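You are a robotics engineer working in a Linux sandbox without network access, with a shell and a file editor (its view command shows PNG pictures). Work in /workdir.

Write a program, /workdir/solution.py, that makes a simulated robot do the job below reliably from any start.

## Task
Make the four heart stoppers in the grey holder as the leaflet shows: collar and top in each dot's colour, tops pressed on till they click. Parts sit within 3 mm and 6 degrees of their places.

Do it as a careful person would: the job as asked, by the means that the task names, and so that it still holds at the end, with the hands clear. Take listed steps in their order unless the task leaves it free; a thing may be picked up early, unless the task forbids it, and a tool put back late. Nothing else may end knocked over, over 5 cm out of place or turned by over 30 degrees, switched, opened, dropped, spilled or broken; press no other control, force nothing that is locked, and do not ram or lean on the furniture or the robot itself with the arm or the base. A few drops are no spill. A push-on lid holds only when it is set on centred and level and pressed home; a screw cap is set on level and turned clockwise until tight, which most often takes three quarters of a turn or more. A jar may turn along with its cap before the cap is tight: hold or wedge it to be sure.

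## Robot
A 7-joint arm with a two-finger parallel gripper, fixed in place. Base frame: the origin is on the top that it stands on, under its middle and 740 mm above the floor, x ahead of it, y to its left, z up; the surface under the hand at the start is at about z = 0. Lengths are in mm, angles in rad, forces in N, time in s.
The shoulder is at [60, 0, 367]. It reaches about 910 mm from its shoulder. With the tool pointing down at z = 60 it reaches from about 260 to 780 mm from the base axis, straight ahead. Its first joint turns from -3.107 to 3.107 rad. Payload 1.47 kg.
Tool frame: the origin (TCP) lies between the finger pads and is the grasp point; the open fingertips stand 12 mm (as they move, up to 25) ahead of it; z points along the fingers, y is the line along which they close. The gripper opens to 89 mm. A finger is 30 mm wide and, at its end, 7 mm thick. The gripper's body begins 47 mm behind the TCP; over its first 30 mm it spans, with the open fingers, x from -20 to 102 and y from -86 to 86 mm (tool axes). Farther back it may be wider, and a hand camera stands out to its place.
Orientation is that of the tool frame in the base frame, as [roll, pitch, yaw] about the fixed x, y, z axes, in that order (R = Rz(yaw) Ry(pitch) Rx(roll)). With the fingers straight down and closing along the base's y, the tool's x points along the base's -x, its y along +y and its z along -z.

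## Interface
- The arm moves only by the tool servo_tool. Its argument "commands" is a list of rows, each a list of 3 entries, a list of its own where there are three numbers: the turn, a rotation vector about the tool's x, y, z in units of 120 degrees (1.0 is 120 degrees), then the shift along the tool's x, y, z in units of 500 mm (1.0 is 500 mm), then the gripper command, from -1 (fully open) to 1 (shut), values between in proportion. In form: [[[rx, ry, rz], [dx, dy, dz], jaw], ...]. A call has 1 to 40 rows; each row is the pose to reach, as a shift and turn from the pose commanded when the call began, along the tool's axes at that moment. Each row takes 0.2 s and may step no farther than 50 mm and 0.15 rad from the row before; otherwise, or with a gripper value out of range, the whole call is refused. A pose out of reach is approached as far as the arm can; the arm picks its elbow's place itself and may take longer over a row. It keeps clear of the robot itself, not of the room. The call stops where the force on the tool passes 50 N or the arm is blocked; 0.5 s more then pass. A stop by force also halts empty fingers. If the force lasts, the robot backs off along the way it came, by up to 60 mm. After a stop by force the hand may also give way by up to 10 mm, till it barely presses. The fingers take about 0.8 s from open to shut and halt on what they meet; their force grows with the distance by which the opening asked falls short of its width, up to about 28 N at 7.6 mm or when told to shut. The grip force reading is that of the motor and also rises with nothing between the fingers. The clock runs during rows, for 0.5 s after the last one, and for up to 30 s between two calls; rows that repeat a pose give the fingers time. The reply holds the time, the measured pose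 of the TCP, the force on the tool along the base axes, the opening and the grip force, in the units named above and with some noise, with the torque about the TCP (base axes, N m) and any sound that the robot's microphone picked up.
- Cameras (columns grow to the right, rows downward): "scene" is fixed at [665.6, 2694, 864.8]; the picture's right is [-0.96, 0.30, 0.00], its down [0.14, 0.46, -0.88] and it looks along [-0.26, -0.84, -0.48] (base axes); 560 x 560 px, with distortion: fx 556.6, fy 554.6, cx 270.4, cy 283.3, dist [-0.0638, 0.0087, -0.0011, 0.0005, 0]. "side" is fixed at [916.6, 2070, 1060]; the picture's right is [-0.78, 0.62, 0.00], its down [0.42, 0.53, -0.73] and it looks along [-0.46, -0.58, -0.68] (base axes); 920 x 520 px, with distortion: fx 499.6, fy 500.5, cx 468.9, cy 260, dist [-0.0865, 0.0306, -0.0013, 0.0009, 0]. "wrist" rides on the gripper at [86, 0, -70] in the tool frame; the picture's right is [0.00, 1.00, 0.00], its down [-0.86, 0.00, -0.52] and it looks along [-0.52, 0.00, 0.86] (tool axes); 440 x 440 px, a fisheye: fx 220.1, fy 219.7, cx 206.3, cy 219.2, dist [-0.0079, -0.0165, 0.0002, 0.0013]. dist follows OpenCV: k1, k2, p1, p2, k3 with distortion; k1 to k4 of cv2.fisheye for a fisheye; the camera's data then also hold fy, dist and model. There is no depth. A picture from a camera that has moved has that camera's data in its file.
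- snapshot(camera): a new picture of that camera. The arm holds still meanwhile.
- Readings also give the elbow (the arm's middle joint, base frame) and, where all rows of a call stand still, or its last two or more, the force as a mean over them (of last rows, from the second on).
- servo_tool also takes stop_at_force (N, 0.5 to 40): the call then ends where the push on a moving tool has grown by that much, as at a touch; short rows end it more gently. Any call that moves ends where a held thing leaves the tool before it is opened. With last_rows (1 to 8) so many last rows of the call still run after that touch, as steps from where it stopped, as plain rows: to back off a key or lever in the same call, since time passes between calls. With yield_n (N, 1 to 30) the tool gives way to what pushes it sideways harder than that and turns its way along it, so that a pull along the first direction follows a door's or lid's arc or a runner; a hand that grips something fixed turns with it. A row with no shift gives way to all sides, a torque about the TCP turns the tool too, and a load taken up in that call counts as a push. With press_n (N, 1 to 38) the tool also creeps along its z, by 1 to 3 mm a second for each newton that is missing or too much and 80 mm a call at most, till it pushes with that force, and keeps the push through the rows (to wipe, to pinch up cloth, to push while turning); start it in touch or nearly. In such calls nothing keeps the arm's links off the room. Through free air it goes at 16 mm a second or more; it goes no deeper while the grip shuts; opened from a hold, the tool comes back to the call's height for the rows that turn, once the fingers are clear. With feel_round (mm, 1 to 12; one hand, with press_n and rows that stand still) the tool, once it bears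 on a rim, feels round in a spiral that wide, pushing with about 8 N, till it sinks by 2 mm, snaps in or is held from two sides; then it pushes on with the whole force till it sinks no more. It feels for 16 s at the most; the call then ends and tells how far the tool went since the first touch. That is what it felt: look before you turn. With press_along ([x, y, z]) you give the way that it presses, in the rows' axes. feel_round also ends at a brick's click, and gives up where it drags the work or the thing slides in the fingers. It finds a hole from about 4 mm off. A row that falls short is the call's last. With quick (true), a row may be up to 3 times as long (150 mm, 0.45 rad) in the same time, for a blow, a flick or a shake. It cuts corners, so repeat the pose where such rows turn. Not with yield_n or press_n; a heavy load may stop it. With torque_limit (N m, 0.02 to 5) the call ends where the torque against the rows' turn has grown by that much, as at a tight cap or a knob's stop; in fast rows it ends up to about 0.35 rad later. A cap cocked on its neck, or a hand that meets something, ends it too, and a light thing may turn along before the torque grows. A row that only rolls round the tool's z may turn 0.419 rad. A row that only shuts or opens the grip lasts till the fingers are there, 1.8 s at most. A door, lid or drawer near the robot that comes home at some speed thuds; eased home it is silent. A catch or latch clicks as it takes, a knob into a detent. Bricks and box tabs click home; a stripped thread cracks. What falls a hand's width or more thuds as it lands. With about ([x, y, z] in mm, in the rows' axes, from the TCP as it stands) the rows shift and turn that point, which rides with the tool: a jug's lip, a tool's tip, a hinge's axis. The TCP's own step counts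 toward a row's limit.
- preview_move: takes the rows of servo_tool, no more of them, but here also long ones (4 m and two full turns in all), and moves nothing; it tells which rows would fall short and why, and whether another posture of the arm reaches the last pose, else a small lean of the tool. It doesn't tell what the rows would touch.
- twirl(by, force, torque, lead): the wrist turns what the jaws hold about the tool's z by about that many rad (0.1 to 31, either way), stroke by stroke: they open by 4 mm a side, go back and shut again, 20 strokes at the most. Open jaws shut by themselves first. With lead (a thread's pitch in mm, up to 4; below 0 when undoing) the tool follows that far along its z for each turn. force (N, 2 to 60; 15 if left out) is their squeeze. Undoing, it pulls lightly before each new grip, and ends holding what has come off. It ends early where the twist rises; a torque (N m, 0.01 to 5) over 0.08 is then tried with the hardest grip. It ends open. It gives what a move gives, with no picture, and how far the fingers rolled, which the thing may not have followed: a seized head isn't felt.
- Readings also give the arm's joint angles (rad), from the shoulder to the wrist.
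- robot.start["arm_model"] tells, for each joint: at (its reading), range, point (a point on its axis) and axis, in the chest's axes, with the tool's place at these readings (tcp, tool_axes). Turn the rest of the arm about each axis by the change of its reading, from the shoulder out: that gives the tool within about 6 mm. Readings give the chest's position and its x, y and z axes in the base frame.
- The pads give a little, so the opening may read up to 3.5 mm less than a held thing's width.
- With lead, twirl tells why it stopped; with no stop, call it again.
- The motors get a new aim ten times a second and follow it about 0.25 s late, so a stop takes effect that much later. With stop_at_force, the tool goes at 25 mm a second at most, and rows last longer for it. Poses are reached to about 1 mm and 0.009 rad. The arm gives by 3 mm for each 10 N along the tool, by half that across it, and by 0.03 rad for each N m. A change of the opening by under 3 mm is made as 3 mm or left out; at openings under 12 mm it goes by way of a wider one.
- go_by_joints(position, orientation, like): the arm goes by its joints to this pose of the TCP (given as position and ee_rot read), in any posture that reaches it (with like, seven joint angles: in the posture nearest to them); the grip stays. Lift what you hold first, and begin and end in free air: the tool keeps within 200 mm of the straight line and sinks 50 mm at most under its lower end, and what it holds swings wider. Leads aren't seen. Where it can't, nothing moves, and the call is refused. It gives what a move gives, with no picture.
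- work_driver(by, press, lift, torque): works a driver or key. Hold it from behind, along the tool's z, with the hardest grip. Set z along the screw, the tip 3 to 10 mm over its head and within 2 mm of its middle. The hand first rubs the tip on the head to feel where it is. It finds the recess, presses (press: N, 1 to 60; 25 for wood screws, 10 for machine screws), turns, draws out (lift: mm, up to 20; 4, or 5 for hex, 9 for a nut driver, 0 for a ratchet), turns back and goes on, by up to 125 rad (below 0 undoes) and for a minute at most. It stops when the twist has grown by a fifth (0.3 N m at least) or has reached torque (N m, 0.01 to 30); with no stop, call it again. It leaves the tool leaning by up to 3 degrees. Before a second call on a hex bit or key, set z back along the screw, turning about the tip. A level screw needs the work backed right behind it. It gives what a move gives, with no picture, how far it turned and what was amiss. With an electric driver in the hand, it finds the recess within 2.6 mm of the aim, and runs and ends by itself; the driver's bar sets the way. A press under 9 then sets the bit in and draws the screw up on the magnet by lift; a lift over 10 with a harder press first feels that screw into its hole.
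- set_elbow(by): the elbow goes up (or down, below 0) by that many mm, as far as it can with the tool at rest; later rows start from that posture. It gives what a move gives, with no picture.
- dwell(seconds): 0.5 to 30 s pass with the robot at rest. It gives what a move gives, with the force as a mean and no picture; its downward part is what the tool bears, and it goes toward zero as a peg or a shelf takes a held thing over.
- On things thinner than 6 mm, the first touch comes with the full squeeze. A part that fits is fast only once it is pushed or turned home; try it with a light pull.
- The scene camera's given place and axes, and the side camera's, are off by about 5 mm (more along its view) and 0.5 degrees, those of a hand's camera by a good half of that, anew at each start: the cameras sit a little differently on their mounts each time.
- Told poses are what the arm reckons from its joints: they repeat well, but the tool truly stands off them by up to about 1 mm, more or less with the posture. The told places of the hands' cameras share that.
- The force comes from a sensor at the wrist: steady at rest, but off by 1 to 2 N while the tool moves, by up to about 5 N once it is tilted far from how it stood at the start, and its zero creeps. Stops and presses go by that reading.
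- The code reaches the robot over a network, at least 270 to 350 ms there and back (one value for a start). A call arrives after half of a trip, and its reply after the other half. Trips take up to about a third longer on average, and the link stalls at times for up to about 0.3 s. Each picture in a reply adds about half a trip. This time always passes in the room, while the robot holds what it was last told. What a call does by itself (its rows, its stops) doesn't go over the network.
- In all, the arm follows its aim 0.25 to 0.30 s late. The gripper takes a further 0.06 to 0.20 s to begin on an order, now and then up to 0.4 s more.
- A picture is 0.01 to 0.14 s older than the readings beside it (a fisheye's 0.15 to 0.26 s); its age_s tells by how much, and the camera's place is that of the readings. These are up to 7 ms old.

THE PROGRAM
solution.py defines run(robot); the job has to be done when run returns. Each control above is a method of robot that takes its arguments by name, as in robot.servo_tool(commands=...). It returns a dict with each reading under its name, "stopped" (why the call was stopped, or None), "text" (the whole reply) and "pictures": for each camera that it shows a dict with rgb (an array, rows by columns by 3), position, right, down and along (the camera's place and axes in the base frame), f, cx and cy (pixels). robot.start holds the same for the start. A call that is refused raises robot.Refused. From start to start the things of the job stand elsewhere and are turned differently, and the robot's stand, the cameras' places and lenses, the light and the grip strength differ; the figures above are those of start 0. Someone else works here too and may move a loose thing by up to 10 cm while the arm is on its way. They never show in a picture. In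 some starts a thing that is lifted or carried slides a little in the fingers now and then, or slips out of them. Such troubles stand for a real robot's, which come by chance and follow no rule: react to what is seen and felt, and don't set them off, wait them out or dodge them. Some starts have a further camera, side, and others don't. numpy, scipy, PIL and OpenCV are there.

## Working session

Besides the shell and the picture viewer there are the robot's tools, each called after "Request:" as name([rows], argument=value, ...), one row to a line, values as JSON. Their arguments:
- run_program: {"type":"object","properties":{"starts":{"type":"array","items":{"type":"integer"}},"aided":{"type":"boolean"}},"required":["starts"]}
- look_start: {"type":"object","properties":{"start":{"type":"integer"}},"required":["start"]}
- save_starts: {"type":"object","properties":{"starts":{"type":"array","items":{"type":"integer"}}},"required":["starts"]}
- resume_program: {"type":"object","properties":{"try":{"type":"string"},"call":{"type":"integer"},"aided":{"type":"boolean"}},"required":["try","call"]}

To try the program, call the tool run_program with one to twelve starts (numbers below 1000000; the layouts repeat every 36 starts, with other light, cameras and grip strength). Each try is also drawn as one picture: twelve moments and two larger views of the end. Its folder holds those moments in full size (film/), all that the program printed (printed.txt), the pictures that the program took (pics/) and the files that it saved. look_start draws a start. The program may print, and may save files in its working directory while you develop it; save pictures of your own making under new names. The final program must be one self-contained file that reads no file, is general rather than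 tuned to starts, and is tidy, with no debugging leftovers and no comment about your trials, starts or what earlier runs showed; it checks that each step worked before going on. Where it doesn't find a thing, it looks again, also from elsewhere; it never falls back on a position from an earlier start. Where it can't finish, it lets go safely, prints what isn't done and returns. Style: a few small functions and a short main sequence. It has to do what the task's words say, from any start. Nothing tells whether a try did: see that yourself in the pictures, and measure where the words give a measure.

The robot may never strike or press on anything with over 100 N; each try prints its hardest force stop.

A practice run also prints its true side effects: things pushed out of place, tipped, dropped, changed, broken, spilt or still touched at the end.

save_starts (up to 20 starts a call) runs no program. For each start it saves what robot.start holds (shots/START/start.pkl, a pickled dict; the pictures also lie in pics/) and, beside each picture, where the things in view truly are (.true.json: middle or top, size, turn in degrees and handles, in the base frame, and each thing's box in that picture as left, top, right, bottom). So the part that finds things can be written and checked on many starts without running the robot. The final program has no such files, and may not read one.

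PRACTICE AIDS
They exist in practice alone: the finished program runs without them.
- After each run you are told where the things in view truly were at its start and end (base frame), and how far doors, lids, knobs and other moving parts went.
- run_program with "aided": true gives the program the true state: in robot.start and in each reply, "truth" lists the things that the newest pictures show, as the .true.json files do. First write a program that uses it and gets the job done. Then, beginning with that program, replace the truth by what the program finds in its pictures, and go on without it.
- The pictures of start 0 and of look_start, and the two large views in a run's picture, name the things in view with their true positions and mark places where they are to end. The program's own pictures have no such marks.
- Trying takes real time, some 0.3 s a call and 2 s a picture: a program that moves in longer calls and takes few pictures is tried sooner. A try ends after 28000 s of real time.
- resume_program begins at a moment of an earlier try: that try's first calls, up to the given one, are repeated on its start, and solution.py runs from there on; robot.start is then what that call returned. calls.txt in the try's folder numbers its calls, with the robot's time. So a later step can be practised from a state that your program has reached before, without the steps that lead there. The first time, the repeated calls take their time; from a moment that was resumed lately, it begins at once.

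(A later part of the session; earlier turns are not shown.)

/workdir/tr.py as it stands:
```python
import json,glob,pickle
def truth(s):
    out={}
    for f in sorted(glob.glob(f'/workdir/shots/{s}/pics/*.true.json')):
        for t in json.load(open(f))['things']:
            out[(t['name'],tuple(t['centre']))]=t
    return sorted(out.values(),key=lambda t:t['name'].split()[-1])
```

```bash
cd /workdir; python3 -c "
from tr import *
import numpy as np
for s in range(40):
    d=pickle.load(open(f'shots/{s}/start.pkl','rb'))
    print('---',s,d['position'],list(d['pictures']),d['pictures']['wrist']['f'],d['pictures']['wrist']['rgb'].shape)
    T=truth(s)
    print('   ',' | '.join(f\"{t['name'].split()[-1]} {t['centre'][0]:.0f},{t['centre'][1]:.0f} y{t['yaw']:.0f}\" for t in T if t['name'].split()[-1] in('holder','board','block','leaflet')))
    print('   ',' | '.join(f\"{t['name'][0]} {t['centre'][0]:.0f},{t['centre'][1]:.0f},{t['centre'][2]:.0f} y{t['yaw']:.0f} t{t['tilt']}\" for t in T if 'heart' in t['name']))
    print('   ',' | '.join(f\"{t['name'][0]} {t['centre'][0]:.0f},{t['centre'][1]:.0f},{t['centre'][2]:.0f}\"+(f' T{t[\"tilt\"]}' if t['tilt'] else '') for t in T if 'collar' in t['name'] or t['name']=='steel stopper'))
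"
```

```text
--- 0 [315.3, 304.5, 276.5] ['scene', 'wrist', 'side'] 220.1 (440, 440, 3)
    board 377,-2 y-135 | holder 530,169 y-132
    r 557,80,10 y45 t93 | y 403,-142,10 y172 t93 | t 515,30,10 y-69 t93 | p 303,-127,10 y7 t93
    r 483,356,6 | y 714,167,6 | t 651,151,6 | p 602,441,6 | s 394,166,36 | s 453,255,36 | s 633,80,36 | s 653,358,36
--- 1 [323.8, 267.5, 313.9] ['scene', 'wrist', 'side'] 220.1 (440, 440, 3)
    board 176,167 y-91 | holder 159,384 y-91 | leaflet 432,400 y-90
    r 215,184,26 y37 t93 | y 31,394,10 y-123 t93 | t 301,145,10 y-43 t93 | p 260,245,16 y11 t77
    r -46,510,6 | y 259,774,6 | t 292,350,6 | p 122,654,6 | s 412,668,36 | s 259,499,36 | s 81,537,36 | s 87,422,36
--- 2 [484.6, 224.5, 287.1] ['scene', 'wrist', 'side'] 220.1 (440, 440, 3)
    block 677,122 y-135 | holder 437,34 y-118
    r 298,-119,26 y-4 t93 | y 417,-191,10 y14 t93 | t 203,-228,10 y1 t93 | p 332,-298,10 y46 t93
    r 501,-98,6 | y 614,181,6 | t 757,304,6 | p 340,166,6 | s 783,91,36 | s 438,254,36 | s 624,347,36 | s 541,-25,36
--- 3 [250.8, 328.7, 266.9] ['scene', 'wrist', 'side'] 220.1 (440, 440, 3)
    block 393,465 y-90 | holder 328,289 y19 | leaflet 581,238 y-91
    r 275,-132,15 y154 t79 | y 419,-91,10 y-164 t93 | t 307,-176,10 y-88 t93 | p 312,48,20 y162 t118
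    r 123,511,6 | y 248,568,6 | t 231,477,6 | p 176,175,6 | s 229,406,36 | s 408,158,36 | s 155,335,36 | s 423,591,36
--- 4 [-111.1, 519.4, 348.5] ['scene', 'wrist', 'side'] 220.1 (440, 440, 3)
    holder 208,300 y-90
    r 349,4,10 y-151 t93 | y 286,176,10 y-7 t93 | t 106,351,18 y-91 t113 | p 33,301,10 y-75 t93
    r 318,270,6 | y 48,384,6 | t 129,355,6 | p 315,333,6 | s 76,497,36 | s 56,617,36 | s 412,550,36 | s 183,509,36
--- 5 [425.2, 142.5, 361.5] ['scene', 'wrist', 'side'] 220.1 (440, 440, 3)
    block 571,86 y-135 | holder 423,-51 y-145
    r 230,-252,10 y150 t93 | y 271,25,15 y-2 t84 | t 115,-260,10 y-119 t93 | p 182,-300,10 y8 t93
    r 304,19,6 | y 604,170,6 | t 589,256,6 | p 407,244,6 | s 652,39,36 | s 238,117,36 | s 418,170,36 | s 522,264,36
--- 6 [502.0, -132.9, 256.7] ['scene', 'wrist', 'side'] 220.1 (440, 440, 3)
    block 607,122 y-135 | board 223,-97 y-138 | holder 418,14 y30 | leaflet 599,-138 y-132
    r 286,-151,20 y45 t120 | y 287,129,15 y-86 t80 | t 163,-90,41 y-123 t0 | p 182,-234,10 y-50 t93
    r 268,102,6 | y 386,292,6 | t 365,181,6 | p 472,292,6 | s 512,206,36 | s 656,194,36 | s 558,339,36 | s 276,225,36
--- 7 [103.9, -388.0, 359.5] ['scene', 'wrist', 'side'] 220.1 (440, 440, 3)
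    board 239,-295 y-177 | holder 456,-281 y178
    r 92,-369,10 y174 t93 | y 541,-166,10 y-164 t93 | t 196,-253,41 y-162 t0 | p 121,-433,10 y67 t93
    r 410,-435,6 | y 760,-217,6 | t 626,-124,6 | p 693,-263,6 | s 814,-380,36 | s 256,-419,36 | s 746,-405,36 | s 480,-371,36
--- 8 [300.9, 264.0, 312.3] ['scene', 'wrist', 'side'] 220.1 (440, 440, 3)
    block 335,393 y0 | block 25,227 y100 | block 28,324 y-20 | holder 520,279 y-3
    r 429,387,10 y-53 t93 | y 487,424,17 y-172 t99 | t 854,200,41 y44 t0 | p 711,285,10 y161 t93
    r 257,272,6 | y 611,178,6 | t 573,423,6 | p 463,409,6 | s 398,166,36 | s 202,445,36 | s 244,376,36 | s 255,186,36
--- 9 [234.4, -466.8, 315.8] ['scene', 'wrist', 'side'] 220.1 (440, 440, 3)
    block 515,-293 y-180 | holder 303,-210 y175 | leaflet 300,-482 y-180
    r 29,-196,26 y17 t93 | y 123,-246,18 y-30 t77 | t -31,-292,10 y154 t93 | p 211,-350,10 y87 t93
    r 316,-32,6 | y 612,-361,6 | t 386,-44,6 | p 340,-309,6 | s 405,-297,36 | s 555,-170,36 | s 644,-200,36 | s 525,75,36
--- 10 [352.3, -303.1, 329.0] ['scene', 'wrist', 'side'] 220.1 (440, 440, 3)
    board 272,-19 y-120 | holder 469,33 y134 | leaflet 656,-158 y-137
    r 339,-291,10 y-37 t93 | y 310,-53,26 y12 t93 | t 464,-80,10 y-107 t93 | p 441,183,10 y-93 t93
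    r 646,286,6 | y 637,25,6 | t 759,242,6 | p 529,83,6 | s 550,174,36 | s 586,48,36 | s 598,256,36 | s 505,374,36
--- 11 [306.2, 424.8, 328.2] ['scene', 'wrist', 'side'] 220.1 (440, 440, 3)
    block 343,515 y-90 | holder 241,299 y-84 | leaflet 525,287 y-90
    r 319,127,15 y-77 t80 | y 77,347,10 y172 t93 | t 255,104,26 y-83 t93 | p 323,-32,10 y156 t93
    r 143,319,6 | y 365,626,6 | t 342,301,6 | p 84,479,6 | s 209,506,36 | s 364,125,36 | s 122,270,36 | s 239,663,36
--- 12 [356.2, 303.6, 287.1] ['scene', 'wrist', 'side'] 220.1 (440, 440, 3)
    block 607,192 y-135 | holder 382,117 y-127
    r 211,-46,26 y-26 t93 | y 427,-45,10 y176 t93 | t 180,-192,10 y-140 t93 | p 320,-159,10 y155 t93
    r 464,282,6 | y 408,428,6 | t 481,67,6 | p 310,170,6 | s 470,443,36 | s 521,230,36 | s 536,334,36 | s 325,300,36
--- 13 [349.4, 243.8, 271.3] ['scene', 'wrist', 'side'] 220.1 (440, 440, 3)
    block 313,576 y-87 | board 218,115 y-90 | holder 181,369 y-93 | leaflet 482,350 y-90
    r 343,169,10 y-7 t93 | y 285,417,10 y-8 t93 | t 355,76,10 y-74 t93 | p 355,422,10 y-82 t93
    r 219,576,6 | y 79,484,6 | t 93,330,6 | p 35,603,6 | s 324,491,13 T77 | s 296,664,36 | s 331,728,36 | s 407,589,36
--- 14 [203.9, 451.8, 288.6] ['scene', 'wrist', 'side'] 220.1 (440, 440, 3)
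    block 343,465 y-90 | block 177,775 y10 | block 274,772 y-110 | holder 266,272 y-93
    r 392,0,10 y0 t93 | y 82,251,10 y1 t93 | t 243,-11,26 y-176 t93 | p 395,163,10 y-115 t93
    r 169,266,6 | y 65,369,6 | t 28,302,6 | p 129,468,6 | s 381,247,36 | s 206,480,36 | s 104,533,36 | s 273,607,36
--- 15 [457.6, 69.7, 335.0] ['scene', 'wrist', 'side'] 220.1 (440, 440, 3)
    board 212,101 y-110 | holder 302,338 y-92 | leaflet 582,350 y-90
    r 411,236,10 y-147 t93 | y 450,91,10 y-107 t93 | t 224,137,26 y-52 t93 | p 222,367,10 y-172 t93
    r 201,452,6 | y 300,540,6 | t 275,594,6 | p 99,471,6 | s 530,605,36 | s 384,459,36 | s 367,691,36 | s 152,527,36
--- 16 [290.6, 353.4, 330.0] ['scene', 'wrist', 'side'] 220.1 (440, 440, 3)
    block 393,515 y-90 | board 219,73 y-111 | holder 304,316 y-89 | leaflet 586,319 y-90
    r 275,8,23 y118 t109 | y 184,305,19 y-67 t115 | t 344,-5,10 y60 t93 | p 323,77,16 y-136 t77
    r 202,316,6 | y 436,410,6 | t 494,610,6 | p 256,575,6 | s 336,665,36 | s 299,495,36 | s 185,537,36 | s 398,166,36
--- 17 [228.2, 398.6, 335.7] ['scene', 'wrist', 'side'] 220.1 (440, 440, 3)
    holder 403,128 y-153
    r 331,244,18 y-162 t114 | y 172,-123,10 y-11 t93 | t 262,-162,10 y179 t93 | p 321,-116,10 y-178 t93
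    y 713,410,6 | t 373,489,6 | p 349,337,6 | s 224,290,36 | s 429,346,36 | s 657,320,36 | s 500,438,36
--- 18 [458.3, 64.1, 298.6] ['scene', 'wrist', 'side'] 220.1 (440, 440, 3)
    block 642,86 y-135 | board 209,-154 y-140 | holder 433,-32 y-134 | leaflet 623,-199 y-135
    r 410,-219,10 y-69 t93 | y 192,-251,21 y-32 t117 | t 512,-57,10 y-141 t93 | p 266,77,10 y56 t93
    r 517,121,6 | y 365,42,6 | t 819,47,6 | p 401,85,6 | s 578,206,36 | s 744,151,36 | s 314,64,36 | s 623,-16,36
--- 19 [430.1, 316.5, 307.9] ['scene', 'wrist', 'side'] 220.1 (440, 440, 3)
    block 748,263 y-135 | board 269,69 y-124 | holder 552,167 y-131
    r 271,-40,15 y-150 t80 | y 466,299,10 y-72 t93 | t 355,49,21 y15 t112 | p 364,-39,10 y10 t93
    r 647,343,6 | y 703,191,6 | t 415,370,6 | p 772,368,6 | s 494,240,36 | s 541,428,36 | s 622,450,36 | s 586,396,36
--- 20 [472.4, 249.8, 274.6] ['scene', 'wrist', 'side'] 220.1 (440, 440, 3)
    block 677,334 y-135 | board 253,165 y-133 | holder 481,247 y-133 | leaflet 659,48 y-135
    r 510,130,10 y53 t93 | y 362,-56,10 y167 t93 | t 294,273,18 y-18 t113 | p 326,121,20 y30 t120
    r 305,294,6 | y 572,215,6 | t 590,432,6 | p 656,496,6 | s 485,465,36 | s 427,341,36 | s 801,334,36 | s 496,585,36
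--- 21 [292.4, 341.1, 332.8] ['scene', 'wrist', 'side'] 220.1 (440, 440, 3)
    block 230,590 y-93 | board 268,115 y-90 | holder 257,328 y-84 | leaflet 531,334 y-89
    r 387,277,10 y175 t93 | y 124,392,21 y-90 t90 | t 288,10,10 y-50 t93 | p 310,131,26 y47 t93
    r 365,624,6 | y 161,457,6 | p 347,341,6 | s 331,725,36 | s 142,510,13 T77 | s 495,590,36 | s 219,493,36
--- 22 [443.9, 131.7, 307.9] ['scene', 'wrist', 'side'] 220.1 (440, 440, 3)
    board 289,132 y-96 | holder 344,368 y-93 | leaflet 582,350 y-90
    r 429,70,10 y33 t93 | y 252,375,10 y145 t93 | t 326,29,10 y72 t93 | p 301,117,26 y130 t93
    r 295,564,6 | y 142,577,6 | t 293,663,6 | p 245,498,6 | s 158,419,36 | s 434,468,36 | s 435,677,36 | s 367,664,36
--- 23 [448.4, 116.0, 332.2] ['scene', 'wrist', 'side'] 220.1 (440, 440, 3)
    holder 445,284 y0
    r 543,407,10 y55 t93 | y 685,422,10 y67 t93 | t 763,269,26 y-6 t93 | p 672,333,26 y-139 t96
    r 145,343,6 | y 147,103,6 | t 344,183,6 | p 257,220,6 | s 358,86,36 | s 416,418,36 | s 244,166,36 | s 129,440,36
--- 24 [118.6, 462.7, 336.1] ['scene', 'wrist', 'side'] 220.1 (440, 440, 3)
    block 393,465 y-90 | holder 290,231 y-86
    r 253,-36,26 y39 t93 | y 435,217,10 y179 t93 | t 363,-78,10 y-145 t93 | p 411,296,18 y19 t115
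    r 354,572,6 | y 405,318,6 | t 459,597,6 | p 226,417,6 | s 181,580,36 | s 391,184,36 | s 205,361,36 | s 106,444,36
--- 25 [461.5, 26.8, 279.4] ['scene', 'wrist', 'side'] 220.1 (440, 440, 3)
    block 642,157 y-135 | board 246,-135 y-167 | holder 427,87 y-131 | leaflet 614,-141 y-135
    r 165,-190,10 y-143 t93 | y 523,-34,10 y144 t93 | t 334,-202,10 y103 t93 | p 475,-84,10 y159 t93
    r 298,114,6 | y 546,220,6 | t 590,90,6 | p 401,181,6 | s 499,33,36 | s 744,204,36 | s 609,315,36 | s 748,124,36
--- 26 [450.4, -107.5, 341.2] ['scene', 'wrist', 'side'] 220.1 (440, 440, 3)
    block 565,-343 y180 | board 211,-171 y177 | holder 344,-163 y95
    r 186,-266,10 y34 t93 | y 249,-347,10 y64 t93 | t 122,-265,10 y146 t93 | p 157,-169,26 y-6 t93
    r 615,-230,6 | y 521,-221,6 | t 498,-148,6 | p 263,-306,6 | s 436,-256,36 | s 531,-85,36 | s 657,-389,36 | s 589,-170,36
--- 27 [460.9, 41.6, 321.8] ['scene', 'wrist', 'side'] 220.1 (440, 440, 3)
    block 607,192 y-135 | board 235,-73 y-135 | holder 416,83 y-50 | leaflet 599,-83 y-136
    r 326,-130,10 y35 t93 | y 285,200,10 y-81 t93 | t 180,-185,10 y74 t93 | p 301,-183,10 y-74 t93
    r 446,319,6 | y 485,180,6 | t 570,372,6 | p 661,282,6 | s 346,250,36 | s 396,447,36 | s 520,339,36 | s 523,110,36
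--- 28 [453.9, 89.5, 279.8] ['scene', 'wrist', 'side'] 220.1 (440, 440, 3)
    board 291,75 y-122 | holder 196,400 y-2 | leaflet 584,335 y-90
    r 280,-16,18 y60 t89 | y 313,107,26 y146 t93 | t 431,3,10 y77 t93 | p 448,274,18 y118 t104
    r 427,287,6 | y 182,525,6 | t 398,691,6 | p 251,214,6 | s 342,322,36 | s 181,593,36 | s 87,513,36 | s 417,401,36
--- 29 [264.5, 434.4, 310.3] ['scene', 'wrist', 'side'] 220.1 (440, 440, 3)
    block 343,465 y-90 | block 274,772 y-110 | holder 203,337 y172 | leaflet 532,250 y-90
    r 315,-96,10 y-114 t93 | y 353,125,10 y160 t93 | t 369,-17,10 y117 t93 | p 274,110,10 y-178 t93
    r 297,209,6 | y -16,463,6 | t 252,503,6 | p 149,204,6 | s 225,237,36 | s 3,521,36 | s 34,392,36 | s 169,522,36
--- 30 [65.7, 406.1, 271.5] ['scene', 'wrist', 'side'] 220.1 (440, 440, 3)
    block 293,465 y-90 | block 127,775 y10 | holder 91,267 y-1
    r 270,-87,10 y-102 t93 | y 137,361,10 y2 t93 | t 340,-97,10 y145 t93 | p 321,313,10 y-39 t93
    r 275,172,6 | y 11,445,6 | t 130,493,6 | p 320,557,6 | s 330,195,36 | s 371,556,36 | s 160,431,36 | s 8,378,36
--- 31 [317.3, 215.8, 272.7] ['scene', 'wrist', 'side'] 220.1 (440, 440, 3)
    block 335,393 y0 | block 25,227 y100 | block 28,324 y-20 | holder 429,149 y13
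    r 559,381,10 y179 t93 | y 756,431,10 y75 t93 | t 627,313,10 y64 t93 | p 841,237,26 y147 t93
    r 471,250,6 | y 542,287,6 | t 308,590,6 | p 442,429,6 | s 217,444,36 | s 370,268,36 | s 198,294,36 | s 672,234,36
--- 32 [248.3, -294.9, 351.7] ['scene', 'wrist', 'side'] 220.1 (440, 440, 3)
    board 168,-249 y-173 | holder 462,-302 y-178 | leaflet 458,-577 y180
    r 100,-313,20 y-74 t119 | y 392,-422,10 y166 t93 | t 221,-431,10 y74 t93 | p 561,-411,14 y-163 t82
    r 714,-134,6 | y 526,-391,6 | t 351,-402,6 | p 397,-204,6 | s 669,-253,36 | s 720,-278,36 | s 454,-155,36 | s 745,-397,36
--- 33 [282.4, -296.1, 335.1] ['scene', 'wrist', 'side'] 220.1 (440, 440, 3)
    board 174,-157 y-136 | holder 373,-8 y-134 | leaflet 553,-199 y-135
    r 132,-316,10 y56 t93 | y 208,-245,18 y-65 t81 | t 332,-221,10 y156 t93 | p 252,-279,10 y117 t93
    r 659,169,6 | y 317,141,6 | t 727,117,6 | p 487,131,6 | s 212,-56,36 | s 243,21,36 | s 266,240,36 | s 404,-151,36
--- 34 [49.0, 367.4, 316.4] ['scene', 'wrist', 'side'] 220.1 (440, 440, 3)
    block 343,515 y-90 | holder 214,285 y-102
    r 357,41,25 y-53 t90 | y 314,-53,10 y0 t93 | t 287,17,26 y-144 t93 | p 328,197,18 y-24 t111
    r 258,663,6 | y 326,221,6 | t 200,588,6 | p 463,605,6 | s 93,492,36 | s 179,500,36 | s 237,479,36 | s 83,418,36
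--- 35 [263.3, -415.3, 310.6] ['scene', 'wrist', 'side'] 220.1 (440, 440, 3)
    board 202,-230 y-173 | holder 451,-306 y168 | leaflet 450,-582 y180
    r 118,-438,10 y-38 t93 | y 338,-446,10 y160 t93 | t 170,-244,26 y-134 t93 | p 248,-209,26 y-10 t93
    r 408,-420,6 | y 755,-393,6 | t 479,-135,6 | p 365,-205,6 | s 642,-167,36 | s 644,-309,13 T77 | s 800,-314,36 | s 480,-432,36
--- 36 [462.8, 0.4, 266.4] ['scene', 'wrist', 'side'] 220.1 (440, 440, 3)
    board 377,-2 y-135 | holder 530,169 y-132 | leaflet 799,56 y-134
    r 557,80,10 y45 t93 | y 403,-142,10 y172 t93 | t 515,30,10 y-69 t93 | p 303,-127,10 y7 t93
    r 483,356,6 | y 714,167,6 | t 651,151,6 | p 602,441,6 | s 394,166,36 | s 453,255,36 | s 633,80,36 | s 653,358,36
--- 37 [-84.8, 391.1, 342.4] ['scene', 'wrist', 'side'] 220.1 (440, 440, 3)
    holder 159,384 y-91
    r 215,184,26 y37 t93 | y 31,394,10 y-123 t93 | t 301,145,10 y-43 t93 | p 260,245,16 y11 t77
    r -46,510,6 | y 259,774,6 | t 292,350,6 | p 122,654,6 | s 412,668,36 | s 259,499,36 | s 81,537,36 | s 87,422,36
--- 38 [442.8, 248.4, 309.5] ['scene', 'wrist', 'side'] 220.1 (440, 440, 3)
    block 677,122 y-135 | holder 437,34 y-118
    r 298,-119,26 y-4 t93 | y 417,-191,10 y14 t93 | t 203,-228,10 y1 t93 | p 332,-298,10 y46 t93
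    r 501,-98,6 | y 614,181,6 | t 757,304,6 | p 340,166,6 | s 783,91,36 | s 438,254,36 | s 624,347,36 | s 541,-25,36
--- 39 [149.3, 379.5, 257.9] ['scene', 'wrist', 'side'] 220.1 (440, 440, 3)
    block 393,465 y-90 | holder 328,289 y19
    r 275,-132,15 y154 t79 | y 419,-91,10 y-164 t93 | t 307,-176,10 y-88 t93 | p 312,48,20 y162 t118
    r 124,511,6 | y 248,568,6 | t 231,477,6 | p 176,175,6 | s 229,406,36 | s 408,158,36 | s 155,335,36 | s 423,591,36
```

```bash
cd /workdir; python3 -c "
from PIL import Image
im=Image.open('shots/1/pics/000_wrist.png').crop((120,140,420,360)).rotate(180).resize((1200,880),Image.BICUBIC); im.save('v/leaf.png')
"
```

```text
(no output)
```

View /workdir/v/leaf.png

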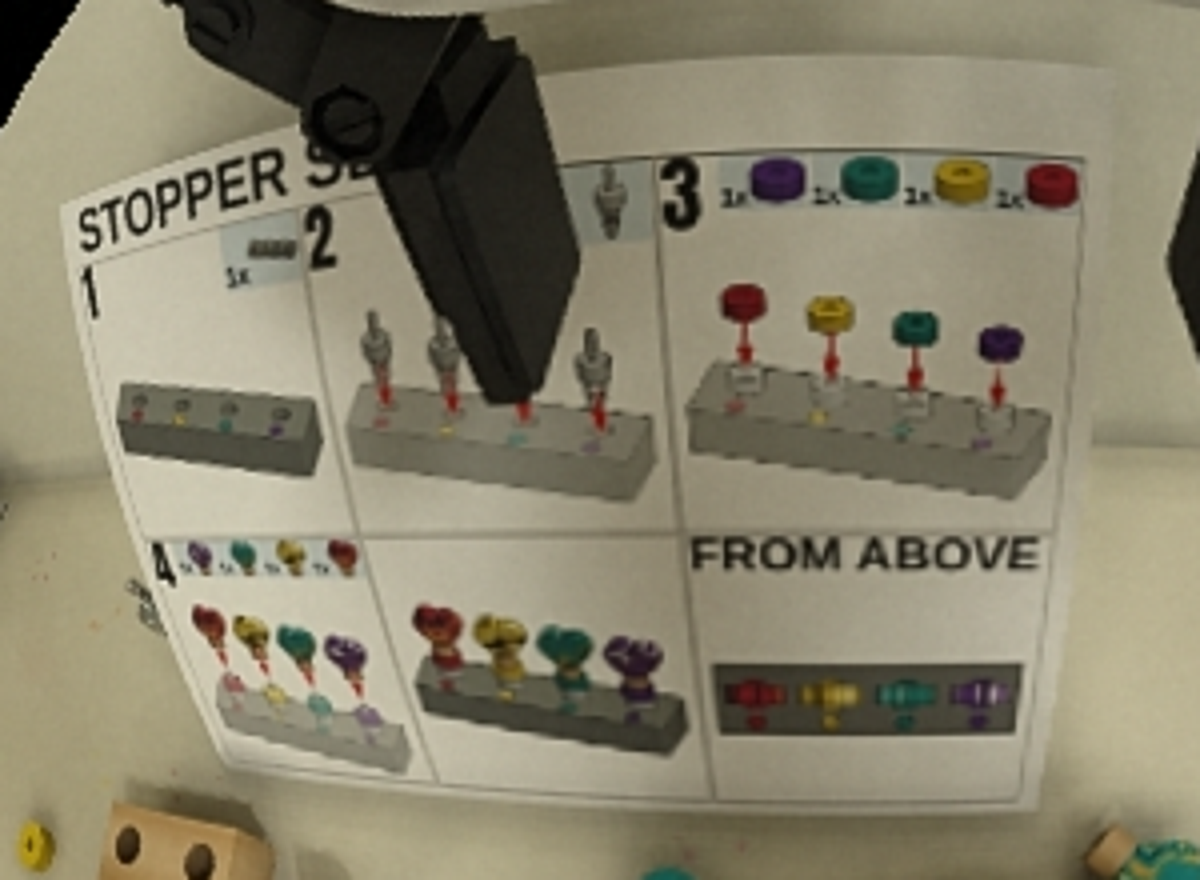

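Request:
look_start(start=13)

```text
clock: 0.0
position: [349.4, 243.8, 271.3]
ee_rot: [-3.142, 0.0, 3.141]
force: [0.0, 0.0, 0.0]
wrist_torque: [0.0, 0.0, 0.0]
finger_gap: 88.8
grasp_force: 0.0
joint angles: [0.709, -0.234, -0.007, 2.456, -0.002, 0.918, -2.44]
elbow: [48.1, -11.2, 663.8]
chest position: [0.0, 0.1, 367.0]
chest axes: [[1.0, -0.0002, 0.0], [0.0002, 1.0, 0.0], [0.0, 0.0, 1.0]]
pictures: runs/003_start13/pics/000_scene.png, runs/003_start13/pics/000_wrist.png, runs/003_start13/pics/000_side.png
```

```bash
cd /workdir; cat > solution.py <<'E'
import numpy as np, pickle
from scipy.spatial.transform import Rotation as Rot
def pose(r): return np.array(r['position'],float), Rot.from_euler('xyz',r['ee_rot']).as_matrix()
def down(yaw,tilt=0):
    return Rot.from_euler('z',yaw).as_matrix()@np.diag([-1.,1,-1])@Rot.from_euler('y',tilt).as_matrix()
def run(robot):
    r=robot.start
    p0,R0=pose(r)
    log=[]
    def go(p,R,jaw=-1):
        nonlocal p0,R0,r
        d=R0.T@(np.array(p)-p0); w=Rot.from_matrix(R0.T@R).as_rotvec()
        n=int(max(np.linalg.norm(d)/45,np.linalg.norm(w)/0.14))+1
        rows=[[list(w*k/n/np.radians(120)),list(d*k/n/500),jaw] for k in list(range(1,n+1))+[n]]
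        r=robot.servo_tool(commands=rows)
        print(r['text'],list(r['pictures']),list(r))
        p0,R0=np.array(p,float),R
        s=robot.snapshot(camera='wrist')
        log.append(s)
        print(s['text'])
    print(r['truth'])
    go([350,244,200],down(0))
    go([350,130,120],down(0))
    go([350,130,50],down(0))
    go([350,130,150],down(0))
    go([350,420,120],down(0))
    go([350,420,70],down(0))
    go([350,420,150],down(0))
    go([220,370,150],down(0))
    go([220,370,80],down(0))
    go([220,370,150],down(0))
    go([330,620,150],down(0))
    go([360,640,110],down(0))
    go([360,640,110],down(0),1)
    pickle.dump(log,open('log.pkl','wb'))
E
```

```text
(no output)
```

Request:
run_program(starts=[13], aided=true)

```text
start 13: the program ran to its end; ended at 31 s after 26 calls; force stops 0; side effects: none; picture: runs/004_start13/film.png
truly, at the start (base frame, mm): stopper holder middle [181.0, 369.0, 20.0], turned -93.0 degrees; steel stopper middle [324.0, 491.0, 13.0], turned 8.0 degrees; red collar middle [219.0, 576.0, 6.0], turned 148.0 degrees; steel stopper middle [296.0, 664.0, 36.0], turned 5.0 degrees; yellow collar middle [79.0, 484.0, 6.0], turned 11.0 degrees; steel stopper middle [331.0, 728.0, 36.0], turned 122.0 degrees; teal collar middle [93.0, 330.0, 6.0], turned 115.0 degrees; steel stopper middle [407.0, 589.0, 36.0], turned -91.0 degrees; purple collar middle [35.0, 603.0, 6.0], turned -111.0 degrees; red heart top middle [343.0, 169.0, 10.0], turned -7.0 degrees; yellow heart top middle [285.0, 417.0, 10.0], turned -8.0 degrees; teal heart top middle [355.0, 76.0, 10.0], turned -74.0 degrees; purple heart top middle [355.0, 422.0, 10.0], turned -82.0 degrees; stopper leaflet middle [482.0, 350.0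, 133.0], turned -90.0 degrees; peg board middle [218.0, 115.0, 14.0], turned -90.0 degrees; drilled block middle [313.0, 576.0, 19.0], turned -87.0 degrees
truly, at the end (base frame, mm): stopper holder middle [181.0, 369.0, 20.0], turned -93.0 degrees; steel stopper middle [324.0, 491.0, 13.0], turned 8.0 degrees; red collar middle [219.0, 576.0, 6.0], turned 148.0 degrees; steel stopper middle [296.0, 664.0, 36.0], turned 5.0 degrees; yellow collar middle [79.0, 484.0, 6.0], turned 11.0 degrees; steel stopper middle [331.0, 728.0, 36.0], turned 122.0 degrees; teal collar middle [93.0, 330.0, 6.0], turned 115.0 degrees; steel stopper middle [407.0, 589.0, 36.0], turned -91.0 degrees; purple collar middle [35.0, 603.0, 6.0], turned -111.0 degrees; red heart top middle [343.0, 169.0, 10.0], turned -7.0 degrees; yellow heart top middle [285.0, 417.0, 10.0], turned -8.0 degrees; teal heart top middle [355.0, 76.0, 10.0], turned -74.0 degrees; purple heart top middle [355.0, 422.0, 10.0], turned -82.0 degrees; drilled block middle [313.0, 576.0, 19.0], turned -87.0 degrees; medium poured block middle [224.0, 872.0, 16.0], turned -110.0 degrees; stopper leaflet middle [482.0, 350.0, 133.0], turned -90.0 degrees
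ce: 0.1
joint angles: [0.953, 0.117, 0.206, 2.494, -0.047, 0.534, -1.944]
elbow: [101.1, 76.1, 652.2]
joints allow a turn about the tool's z of: [5.061, -1.047]
chest position: [0.0, 0.1, 367.0]
chest axes: [[1.0, 0.0, 0.0], [0.0, 1.0, 0.0], [0.0, 0.0, 1.0]] [] ['stopped', 'text', 'clock', 'position', 'ee_rot', 'force', 'wrist_torque', 'finger_gap', 'grasp_force', 'joint angles', 'elbow', "joints allow a turn about the tool's z of", 'chest position', 'chest axes', 'truth', 'pictures']
taken
clock: 25.2
position: [329.8, 619.8, 149.5]
ee_rot: [-3.14, 0.0, 3.141]
force: [0.0, -0.2, 0.0]
wrist_torque: [0.04, 0.01, 0.01]
finger_gap: 88.8
grasp_force: 0.0
joint angles: [1.065, 0.929, 0.155, 1.175, -0.143, 1.049, -1.911]
elbow: [182.1, 235.9, 501.1]
joints allow a turn about the tool's z of: [5.411, -1.222]
chest position: [0.0, 0.1, 367.0]
chest axes: [[1.0, 0.0, 0.0], [0.0, 1.0, 0.0], [0.0, 0.0, 1.0]] [] ['stopped', 'text', 'clock', 'position', 'ee_rot', 'force', 'wrist_torque', 'finger_gap', 'grasp_force', 'joint angles', 'elbow', "joints allow a turn about the tool's z of", 'chest position', 'chest axes', 'truth', 'pictures']
taken
clock: 27.2
position: [359.3, 639.5, 109.5]
ee_rot: [-3.14, 0.0, 3.141]
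force: [-0.2, -0.2, -0.1]
wrist_torque: [0.03, -0.02, 0.01]
finger_gap: 88.8
grasp_force: 0.1
joint angles: [1.065, 1.155, 0.148, 0.876, -0.15, 1.119, -1.951]
elbow: [194.0, 257.1, 437.8]
joints allow a turn about the tool's z of: [5.236, -1.222]
chest position: [0.0, 0.1, 367.0]
chest axes: [[1.0, 0.0, 0.0], [0.0, 1.0, 0.0], [0.0, 0.0, 1.0]] [] ['stopped', 'text', 'clock', 'position', 'ee_rot', 'force', 'wrist_torque', 'finger_gap', 'grasp_force', 'joint angles', 'elbow', "joints allow a turn about the tool's z of", 'chest position', 'chest axes', 'truth', 'pictures']
taken
clock: 30.2
position: [359.3, 639.6, 110.0]
ee_rot: [-3.142, 0.0, 3.141]
force: [-0.3, -0.3, 0.2]
mean force: [-0.2, -0.3, 0.14]
wrist_torque: [0.05, -0.04, 0.01]
finger_gap: 0.0
grasp_force: 22.4
joint angles: [1.063, 1.155, 0.148, 0.88, -0.15, 1.117, -1.951]
elbow: [194.1, 256.1, 438.1]
joints allow a turn about the tool's z of: [5.236, -1.222]
chest position: [0.0, 0.1, 367.0]
chest axes: [[1.0, 0.0, 0.0], [0.0, 1.0, 0.0], [0.0, 0.0, 1.0]] [] ['stopped', 'text', 'clock', 'position', 'ee_rot', 'force', 'mean force', 'wrist_torque', 'finger_gap', 'grasp_force', 'joint angles', 'elbow', "joints allow a turn about the tool's z of", 'chest position', 'chest axes', 'truth', 'pictures']
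taken
```

```bash
cd /workdir; ls runs/* runs/004_start13/*/; cat runs/004_start13/calls.txt | cut -c1-200 | head; head -c 2500 runs/004_start13/printed.txt
```

```text
runs/003_start13:
pics

runs/004_start13:
calls.txt
film
film.png
log.pkl
pics
printed.txt
solution.py

runs/004_start13/film/:
00_0s.png
01_6s.png
02_6s.png
03_11s.png
04_11s.png
05_18s.png
06_18s.png
07_25s.png
08_25s.png
09_30s.png
10_30s.png
11_31s.png

runs/004_start13/pics/:
000_scene.json
000_scene.png
000_side.json
000_side.png
000_wrist.json
000_wrist.png
002_wrist.json
002_wrist.png
004_wrist.json
004_wrist.png
007_wrist.json
007_wrist.png
009_wrist.json
009_wrist.png
012_wrist.json
012_wrist.png
014_wrist.json
014_wrist.png
016_wrist.json
016_wrist.png
019_wrist.json
019_wrist.png
021_wrist.json
021_wrist.png
023_wrist.json
023_wrist.png
026_wrist.json
026_wrist.png
028_wrist.json
028_wrist.png
031_wrist.json
031_wrist.png
1 1.4 s servo_tool
2 1.7 s snapshot
3 3.9 s servo_tool
4 4.3 s snapshot
5 5.9 s servo_tool
6 6.3 s snapshot
7 8.2 s servo_tool
8 8.5 s snapshot
9 11.3 s servo_tool
10 11.7 s snapshot
[{'name': 'stopper holder', 'centre': [181.0, 369.0, 20.0], 'size': [252.0, 74.0, 40.0], 'yaw': -93.0, 'tilt': 0, 'foot_top_z': [0.0, 40.0]}, {'name': 'steel stopper', 'centre': [324.0, 491.0, 13.0], 'size': [26.0, 26.0, 72.0], 'yaw': 8.0, 'tilt': 77, 'foot_top_z': [-12.0, 38.0]}, {'name': 'red collar', 'centre': [219.0, 576.0, 6.0], 'size': [30.0, 30.0, 12.0], 'yaw': 148.0, 'tilt': 0, 'foot_top_z': [0.0, 12.0]}, {'name': 'steel stopper', 'centre': [296.0, 664.0, 36.0], 'size': [26.0, 26.0, 72.0], 'yaw': 5.0, 'tilt': 0, 'foot_top_z': [0.0, 72.0]}, {'name': 'yellow collar', 'centre': [79.0, 484.0, 6.0], 'size': [30.0, 30.0, 12.0], 'yaw': 11.0, 'tilt': 0, 'foot_top_z': [0.0, 12.0]}, {'name': 'steel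 stopper', 'centre': [331.0, 728.0, 36.0], 'size': [26.0, 26.0, 72.0], 'yaw': 122.0, 'tilt': 0, 'foot_top_z': [0.0, 72.0]}, {'name': 'teal collar', 'centre': [93.0, 330.0, 6.0], 'size': [30.0, 30.0, 12.0], 'yaw': 115.0, 'tilt': 0, 'foot_top_z': [0.0, 12.0]}, {'name': 'steel stopper', 'centre': [407.0, 589.0, 36.0], 'size': [26.0, 26.0, 72.0], 'yaw': -91.0, 'tilt': 0, 'foot_top_z': [0.0, 72.0]}, {'name': 'purple collar', 'centre': [35.0, 603.0, 6.0], 'size': [30.0, 30.0, 12.0], 'yaw': -111.0, 'tilt': 0, 'foot_top_z': [0.0, 12.0]}, {'name': 'red heart top', 'centre': [343.0, 169.0, 10.0], 'size': [48.0, 22.0, 49.0], 'yaw': -7.0, 'tilt': 93, 'foot_top_z': [-2.0, 23.0]}, {'name': 'yellow heart top', 'centre': [285.0, 417.0, 10.0], 'size': [48.0, 22.0, 49.0], 'yaw': -8.0, 'tilt': 93, 'foot_top_z': [-2.0, 23.0]}, {'name': 'teal heart top', 'centre': [355.0, 76.0, 10.0], 'size': [48.0, 22.0, 49.0], 'yaw': -74.0, 'tilt': 93, 'foot_top_z': [-2.0, 23.0]}, {'name': 'purple heart top', 'centre': [355.0, 422.0, 10.0], 'size': [48.0, 22.0, 49.0], 'yaw': -82.0, 'tilt': 93, 'foot_top_z': [-2.0, 23.0]}, {'name': 'stopper leaflet', 'centre': [482.0, 350.0, 133.0], 'size': [420.0, 193.0, 265.0], 'yaw': -90.0, 'tilt': 0, 'foot_top_z': [0.0, 265.0]}, {'name': 'peg board', 'centre': [218.0, 115.0, 14.0], 'size': [128.0, 140.0, 27.0], 'yaw': -90.0, 'tilt': 0, 'foot_top_z': [0.0, 27.0]}, {'name': 'drilled block', 'centre': [313.0, 576.0, 19.0], 'size': [100.0, 108.0, 38.0], 'yaw': -87.0, 'tilt': 0, 'foot_top_z': [0.0, 38.0]}]
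clock: 1.4
position: [349.7, 243.9, 199.3]
ee_rot: [-3.142, 0.0, 3.141]
force: [-0.1, -0.1, -0.2]
wrist_torque: [0.01, -0.01, 0.01]
finger_gap: 88.8
grasp_force: 0.1
joint angles: [0.705, -0.086, -0.005, 2.546, -0.002, 0.682, -2.442]
elbow: [81.0, 17.1, 663.0]
joints
```

View /workdir/runs/004_start13/film.png

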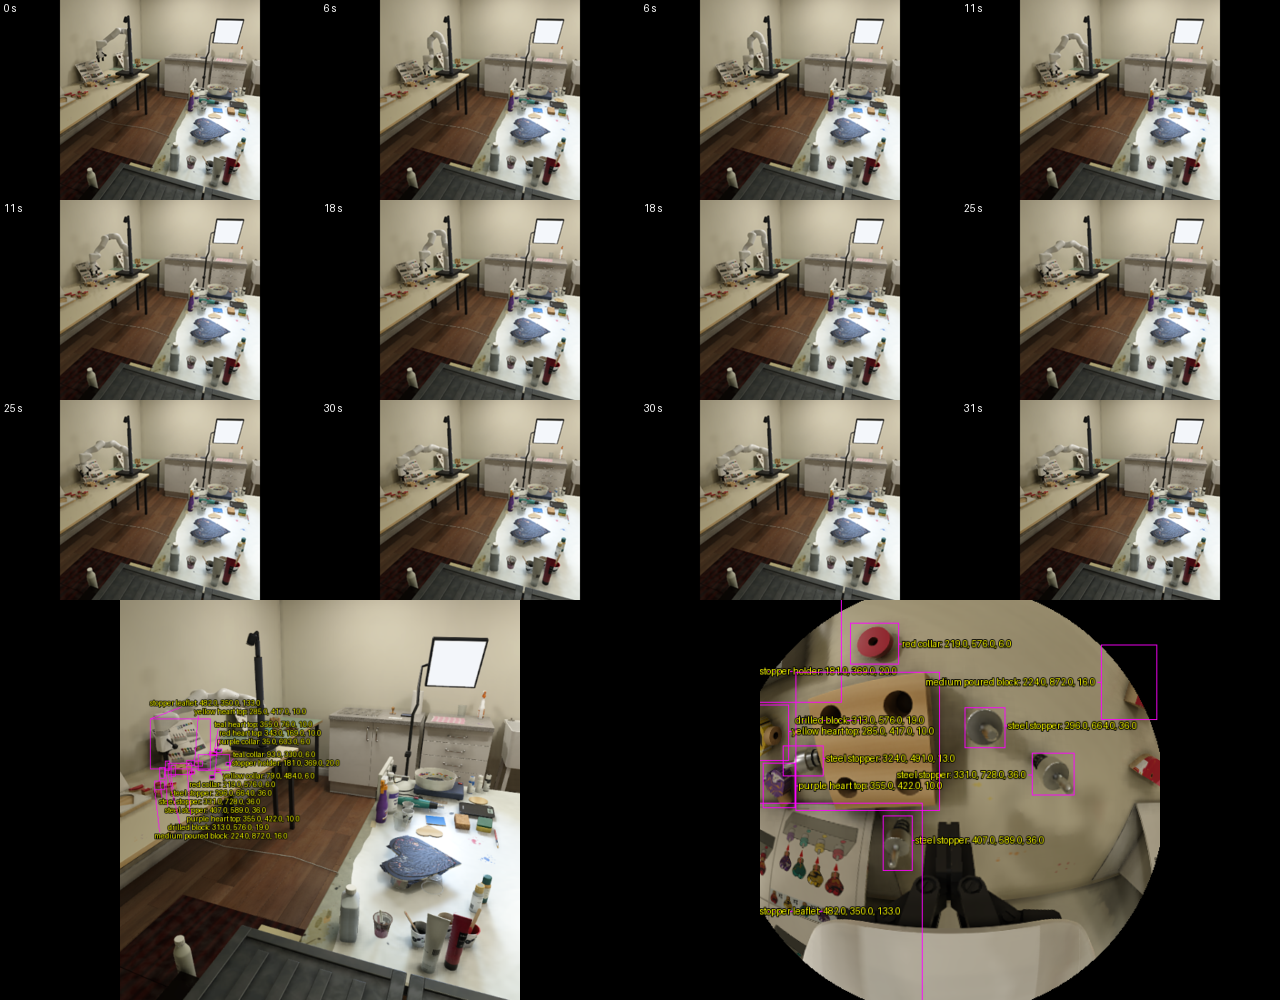

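```bash
cd /workdir; cat > mont.py <<'E'
import sys,glob
from PIL import Image,ImageDraw
def mont(files,out,cols=3,scale=1.0,crop=None):
    ims=[Image.open(f).convert('RGB') for f in files]
    if crop: ims=[i.crop(crop) for i in ims]
    w,h=[int(v*scale) for v in ims[0].size]
    M=Image.new('RGB',(w*cols,h*((len(ims)+cols-1)//cols)))
    for k,(i,f) in enumerate(zip(ims,files)):
        i=i.resize((w,h),Image.BICUBIC); ImageDraw.Draw(i).text((3,3),f.split('/')[-1][:24],fill=(0,255,255))
        M.paste(i,(w*(k%cols),h*(k//cols)))
    M.save(out)
if __name__=='__main__':
    d=sys.argv[1]; cols=int(sys.argv[2]); sc=float(sys.argv[3])
    mont([f'{d}/pics/{int(n):03d}_wrist.png' for n in sys.argv[4:]],'/workdir/v/m.png',cols,sc)
E
python3 mont.py runs/004_start13 2 1.6 7 14 21 28
```

```text
(no output)
```

View /workdir/v/m.png

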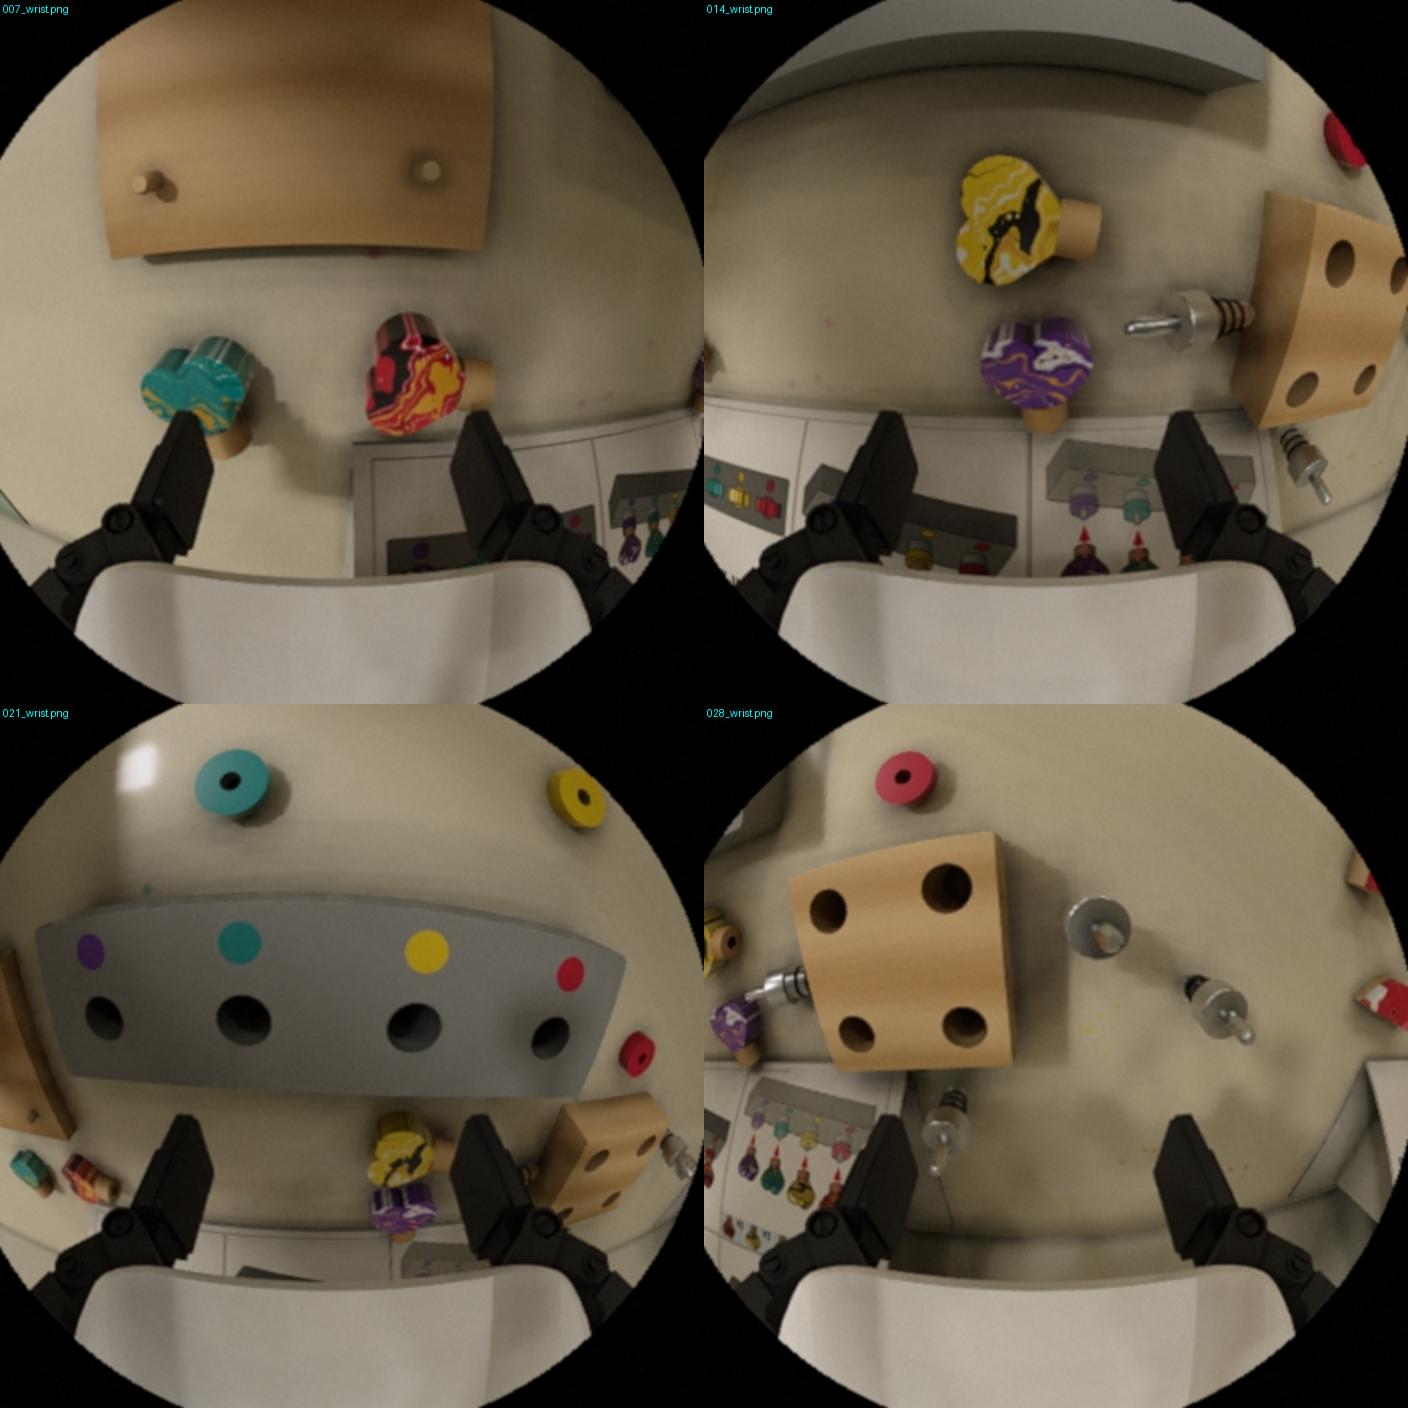

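```bash
cd /workdir
cat > cam.py <<'E'
import json,numpy as np,cv2
from PIL import Image
class Cam:
    def __init__(s,d,rgb=None):
        s.p=np.array(d['position'],float); R=np.array([d['right'],d['down'],d['along']],float)
        u,_,v=np.linalg.svd(R); s.R=u@v
        s.f=np.array([d['f'],d['fy']]); s.c=np.array([d['cx'],d['cy']]); s.k=np.array(d['dist']); s.rgb=d['rgb'] if rgb is None else rgb
    def proj(s,P):
        q=(np.asarray(P,float)-s.p)@s.R.T
        r=np.hypot(q[...,0],q[...,1])+1e-9; t=np.arctan2(r,q[...,2]); t2=t*t
        td=t*(1+t2*(s.k[0]+t2*(s.k[1]+t2*(s.k[2]+t2*s.k[3]))))
        return q[...,:2]*(td/r)[...,None]*s.f+s.c
    def ray(s,uv):
        m=(np.asarray(uv,float)-s.c)/s.f; td=np.linalg.norm(m,axis=-1)+1e-9; t=td.copy()
        for _ in range(8):
            t2=t*t; t=td/(1+t2*(s.k[0]+t2*(s.k[1]+t2*(s.k[2]+t2*s.k[3]))))
        return np.concatenate([m*(np.sin(t)/td)[...,None],np.cos(t)[...,None]],-1)@s.R
    def onz(s,uv,z):
        d=s.ray(uv); return s.p+d*((z-s.p[2])/d[...,2])[...,None]
    def plane(s,o,a,b,w,h,res):
        u=(np.arange(int(w/res))*res-w/2); v=(np.arange(int(h/res))*res-h/2)
        P=np.array(o)+u[None,:,None]*np.array(a)+v[:,None,None]*np.array(b)
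        m=s.proj(P).astype(np.float32)
        return cv2.remap(s.rgb,m[...,0],m[...,1],cv2.INTER_CUBIC)
def load(run,n):
    return Cam(json.load(open(f'{run}/pics/{n:03d}_wrist.json')),np.array(Image.open(f'{run}/pics/{n:03d}_wrist.png').convert('RGB')))
def grid(im,res,step=10):
    im=im.copy(); h,w=im.shape[:2]; o=im.copy()
    for k in range(-50,51):
        c=(255,0,0) if k==0 else (0,255,255)
        x=int(round(w/2+k*step/res)); y=int(round(h/2+k*step/res))
        cv2.line(o,(x,0),(x,h),c,1); cv2.line(o,(0,y),(w,y),c,1)
    return cv2.addWeighted(im,.7,o,.3,0)
E
python3 -c "
from cam import *
r='runs/004_start13'
a=np.radians(-93); ex=np.array([np.cos(a),np.sin(a),0]); ey=np.array([-np.sin(a),np.cos(a),0])
A=grid(load(r,21).plane([181,369,40],ex,-ey,280,100,0.2),0.2)
a=np.radians(-8); ex=np.array([np.cos(a),np.sin(a),0]); ey=np.array([-np.sin(a),np.cos(a),0])
c=load(r,14);print(c.p)
B=grid(c.plane([285,417,22],-ex,ey,70,70,0.1),0.1)
C=grid(c.plane([285,417,10],-ex,ey,70,70,0.1),0.1)
Image.fromarray(np.vstack([A,np.hstack([B,C])])).save('v/m.png')
"
```

```text
[263.9 419.7 139. ]
```

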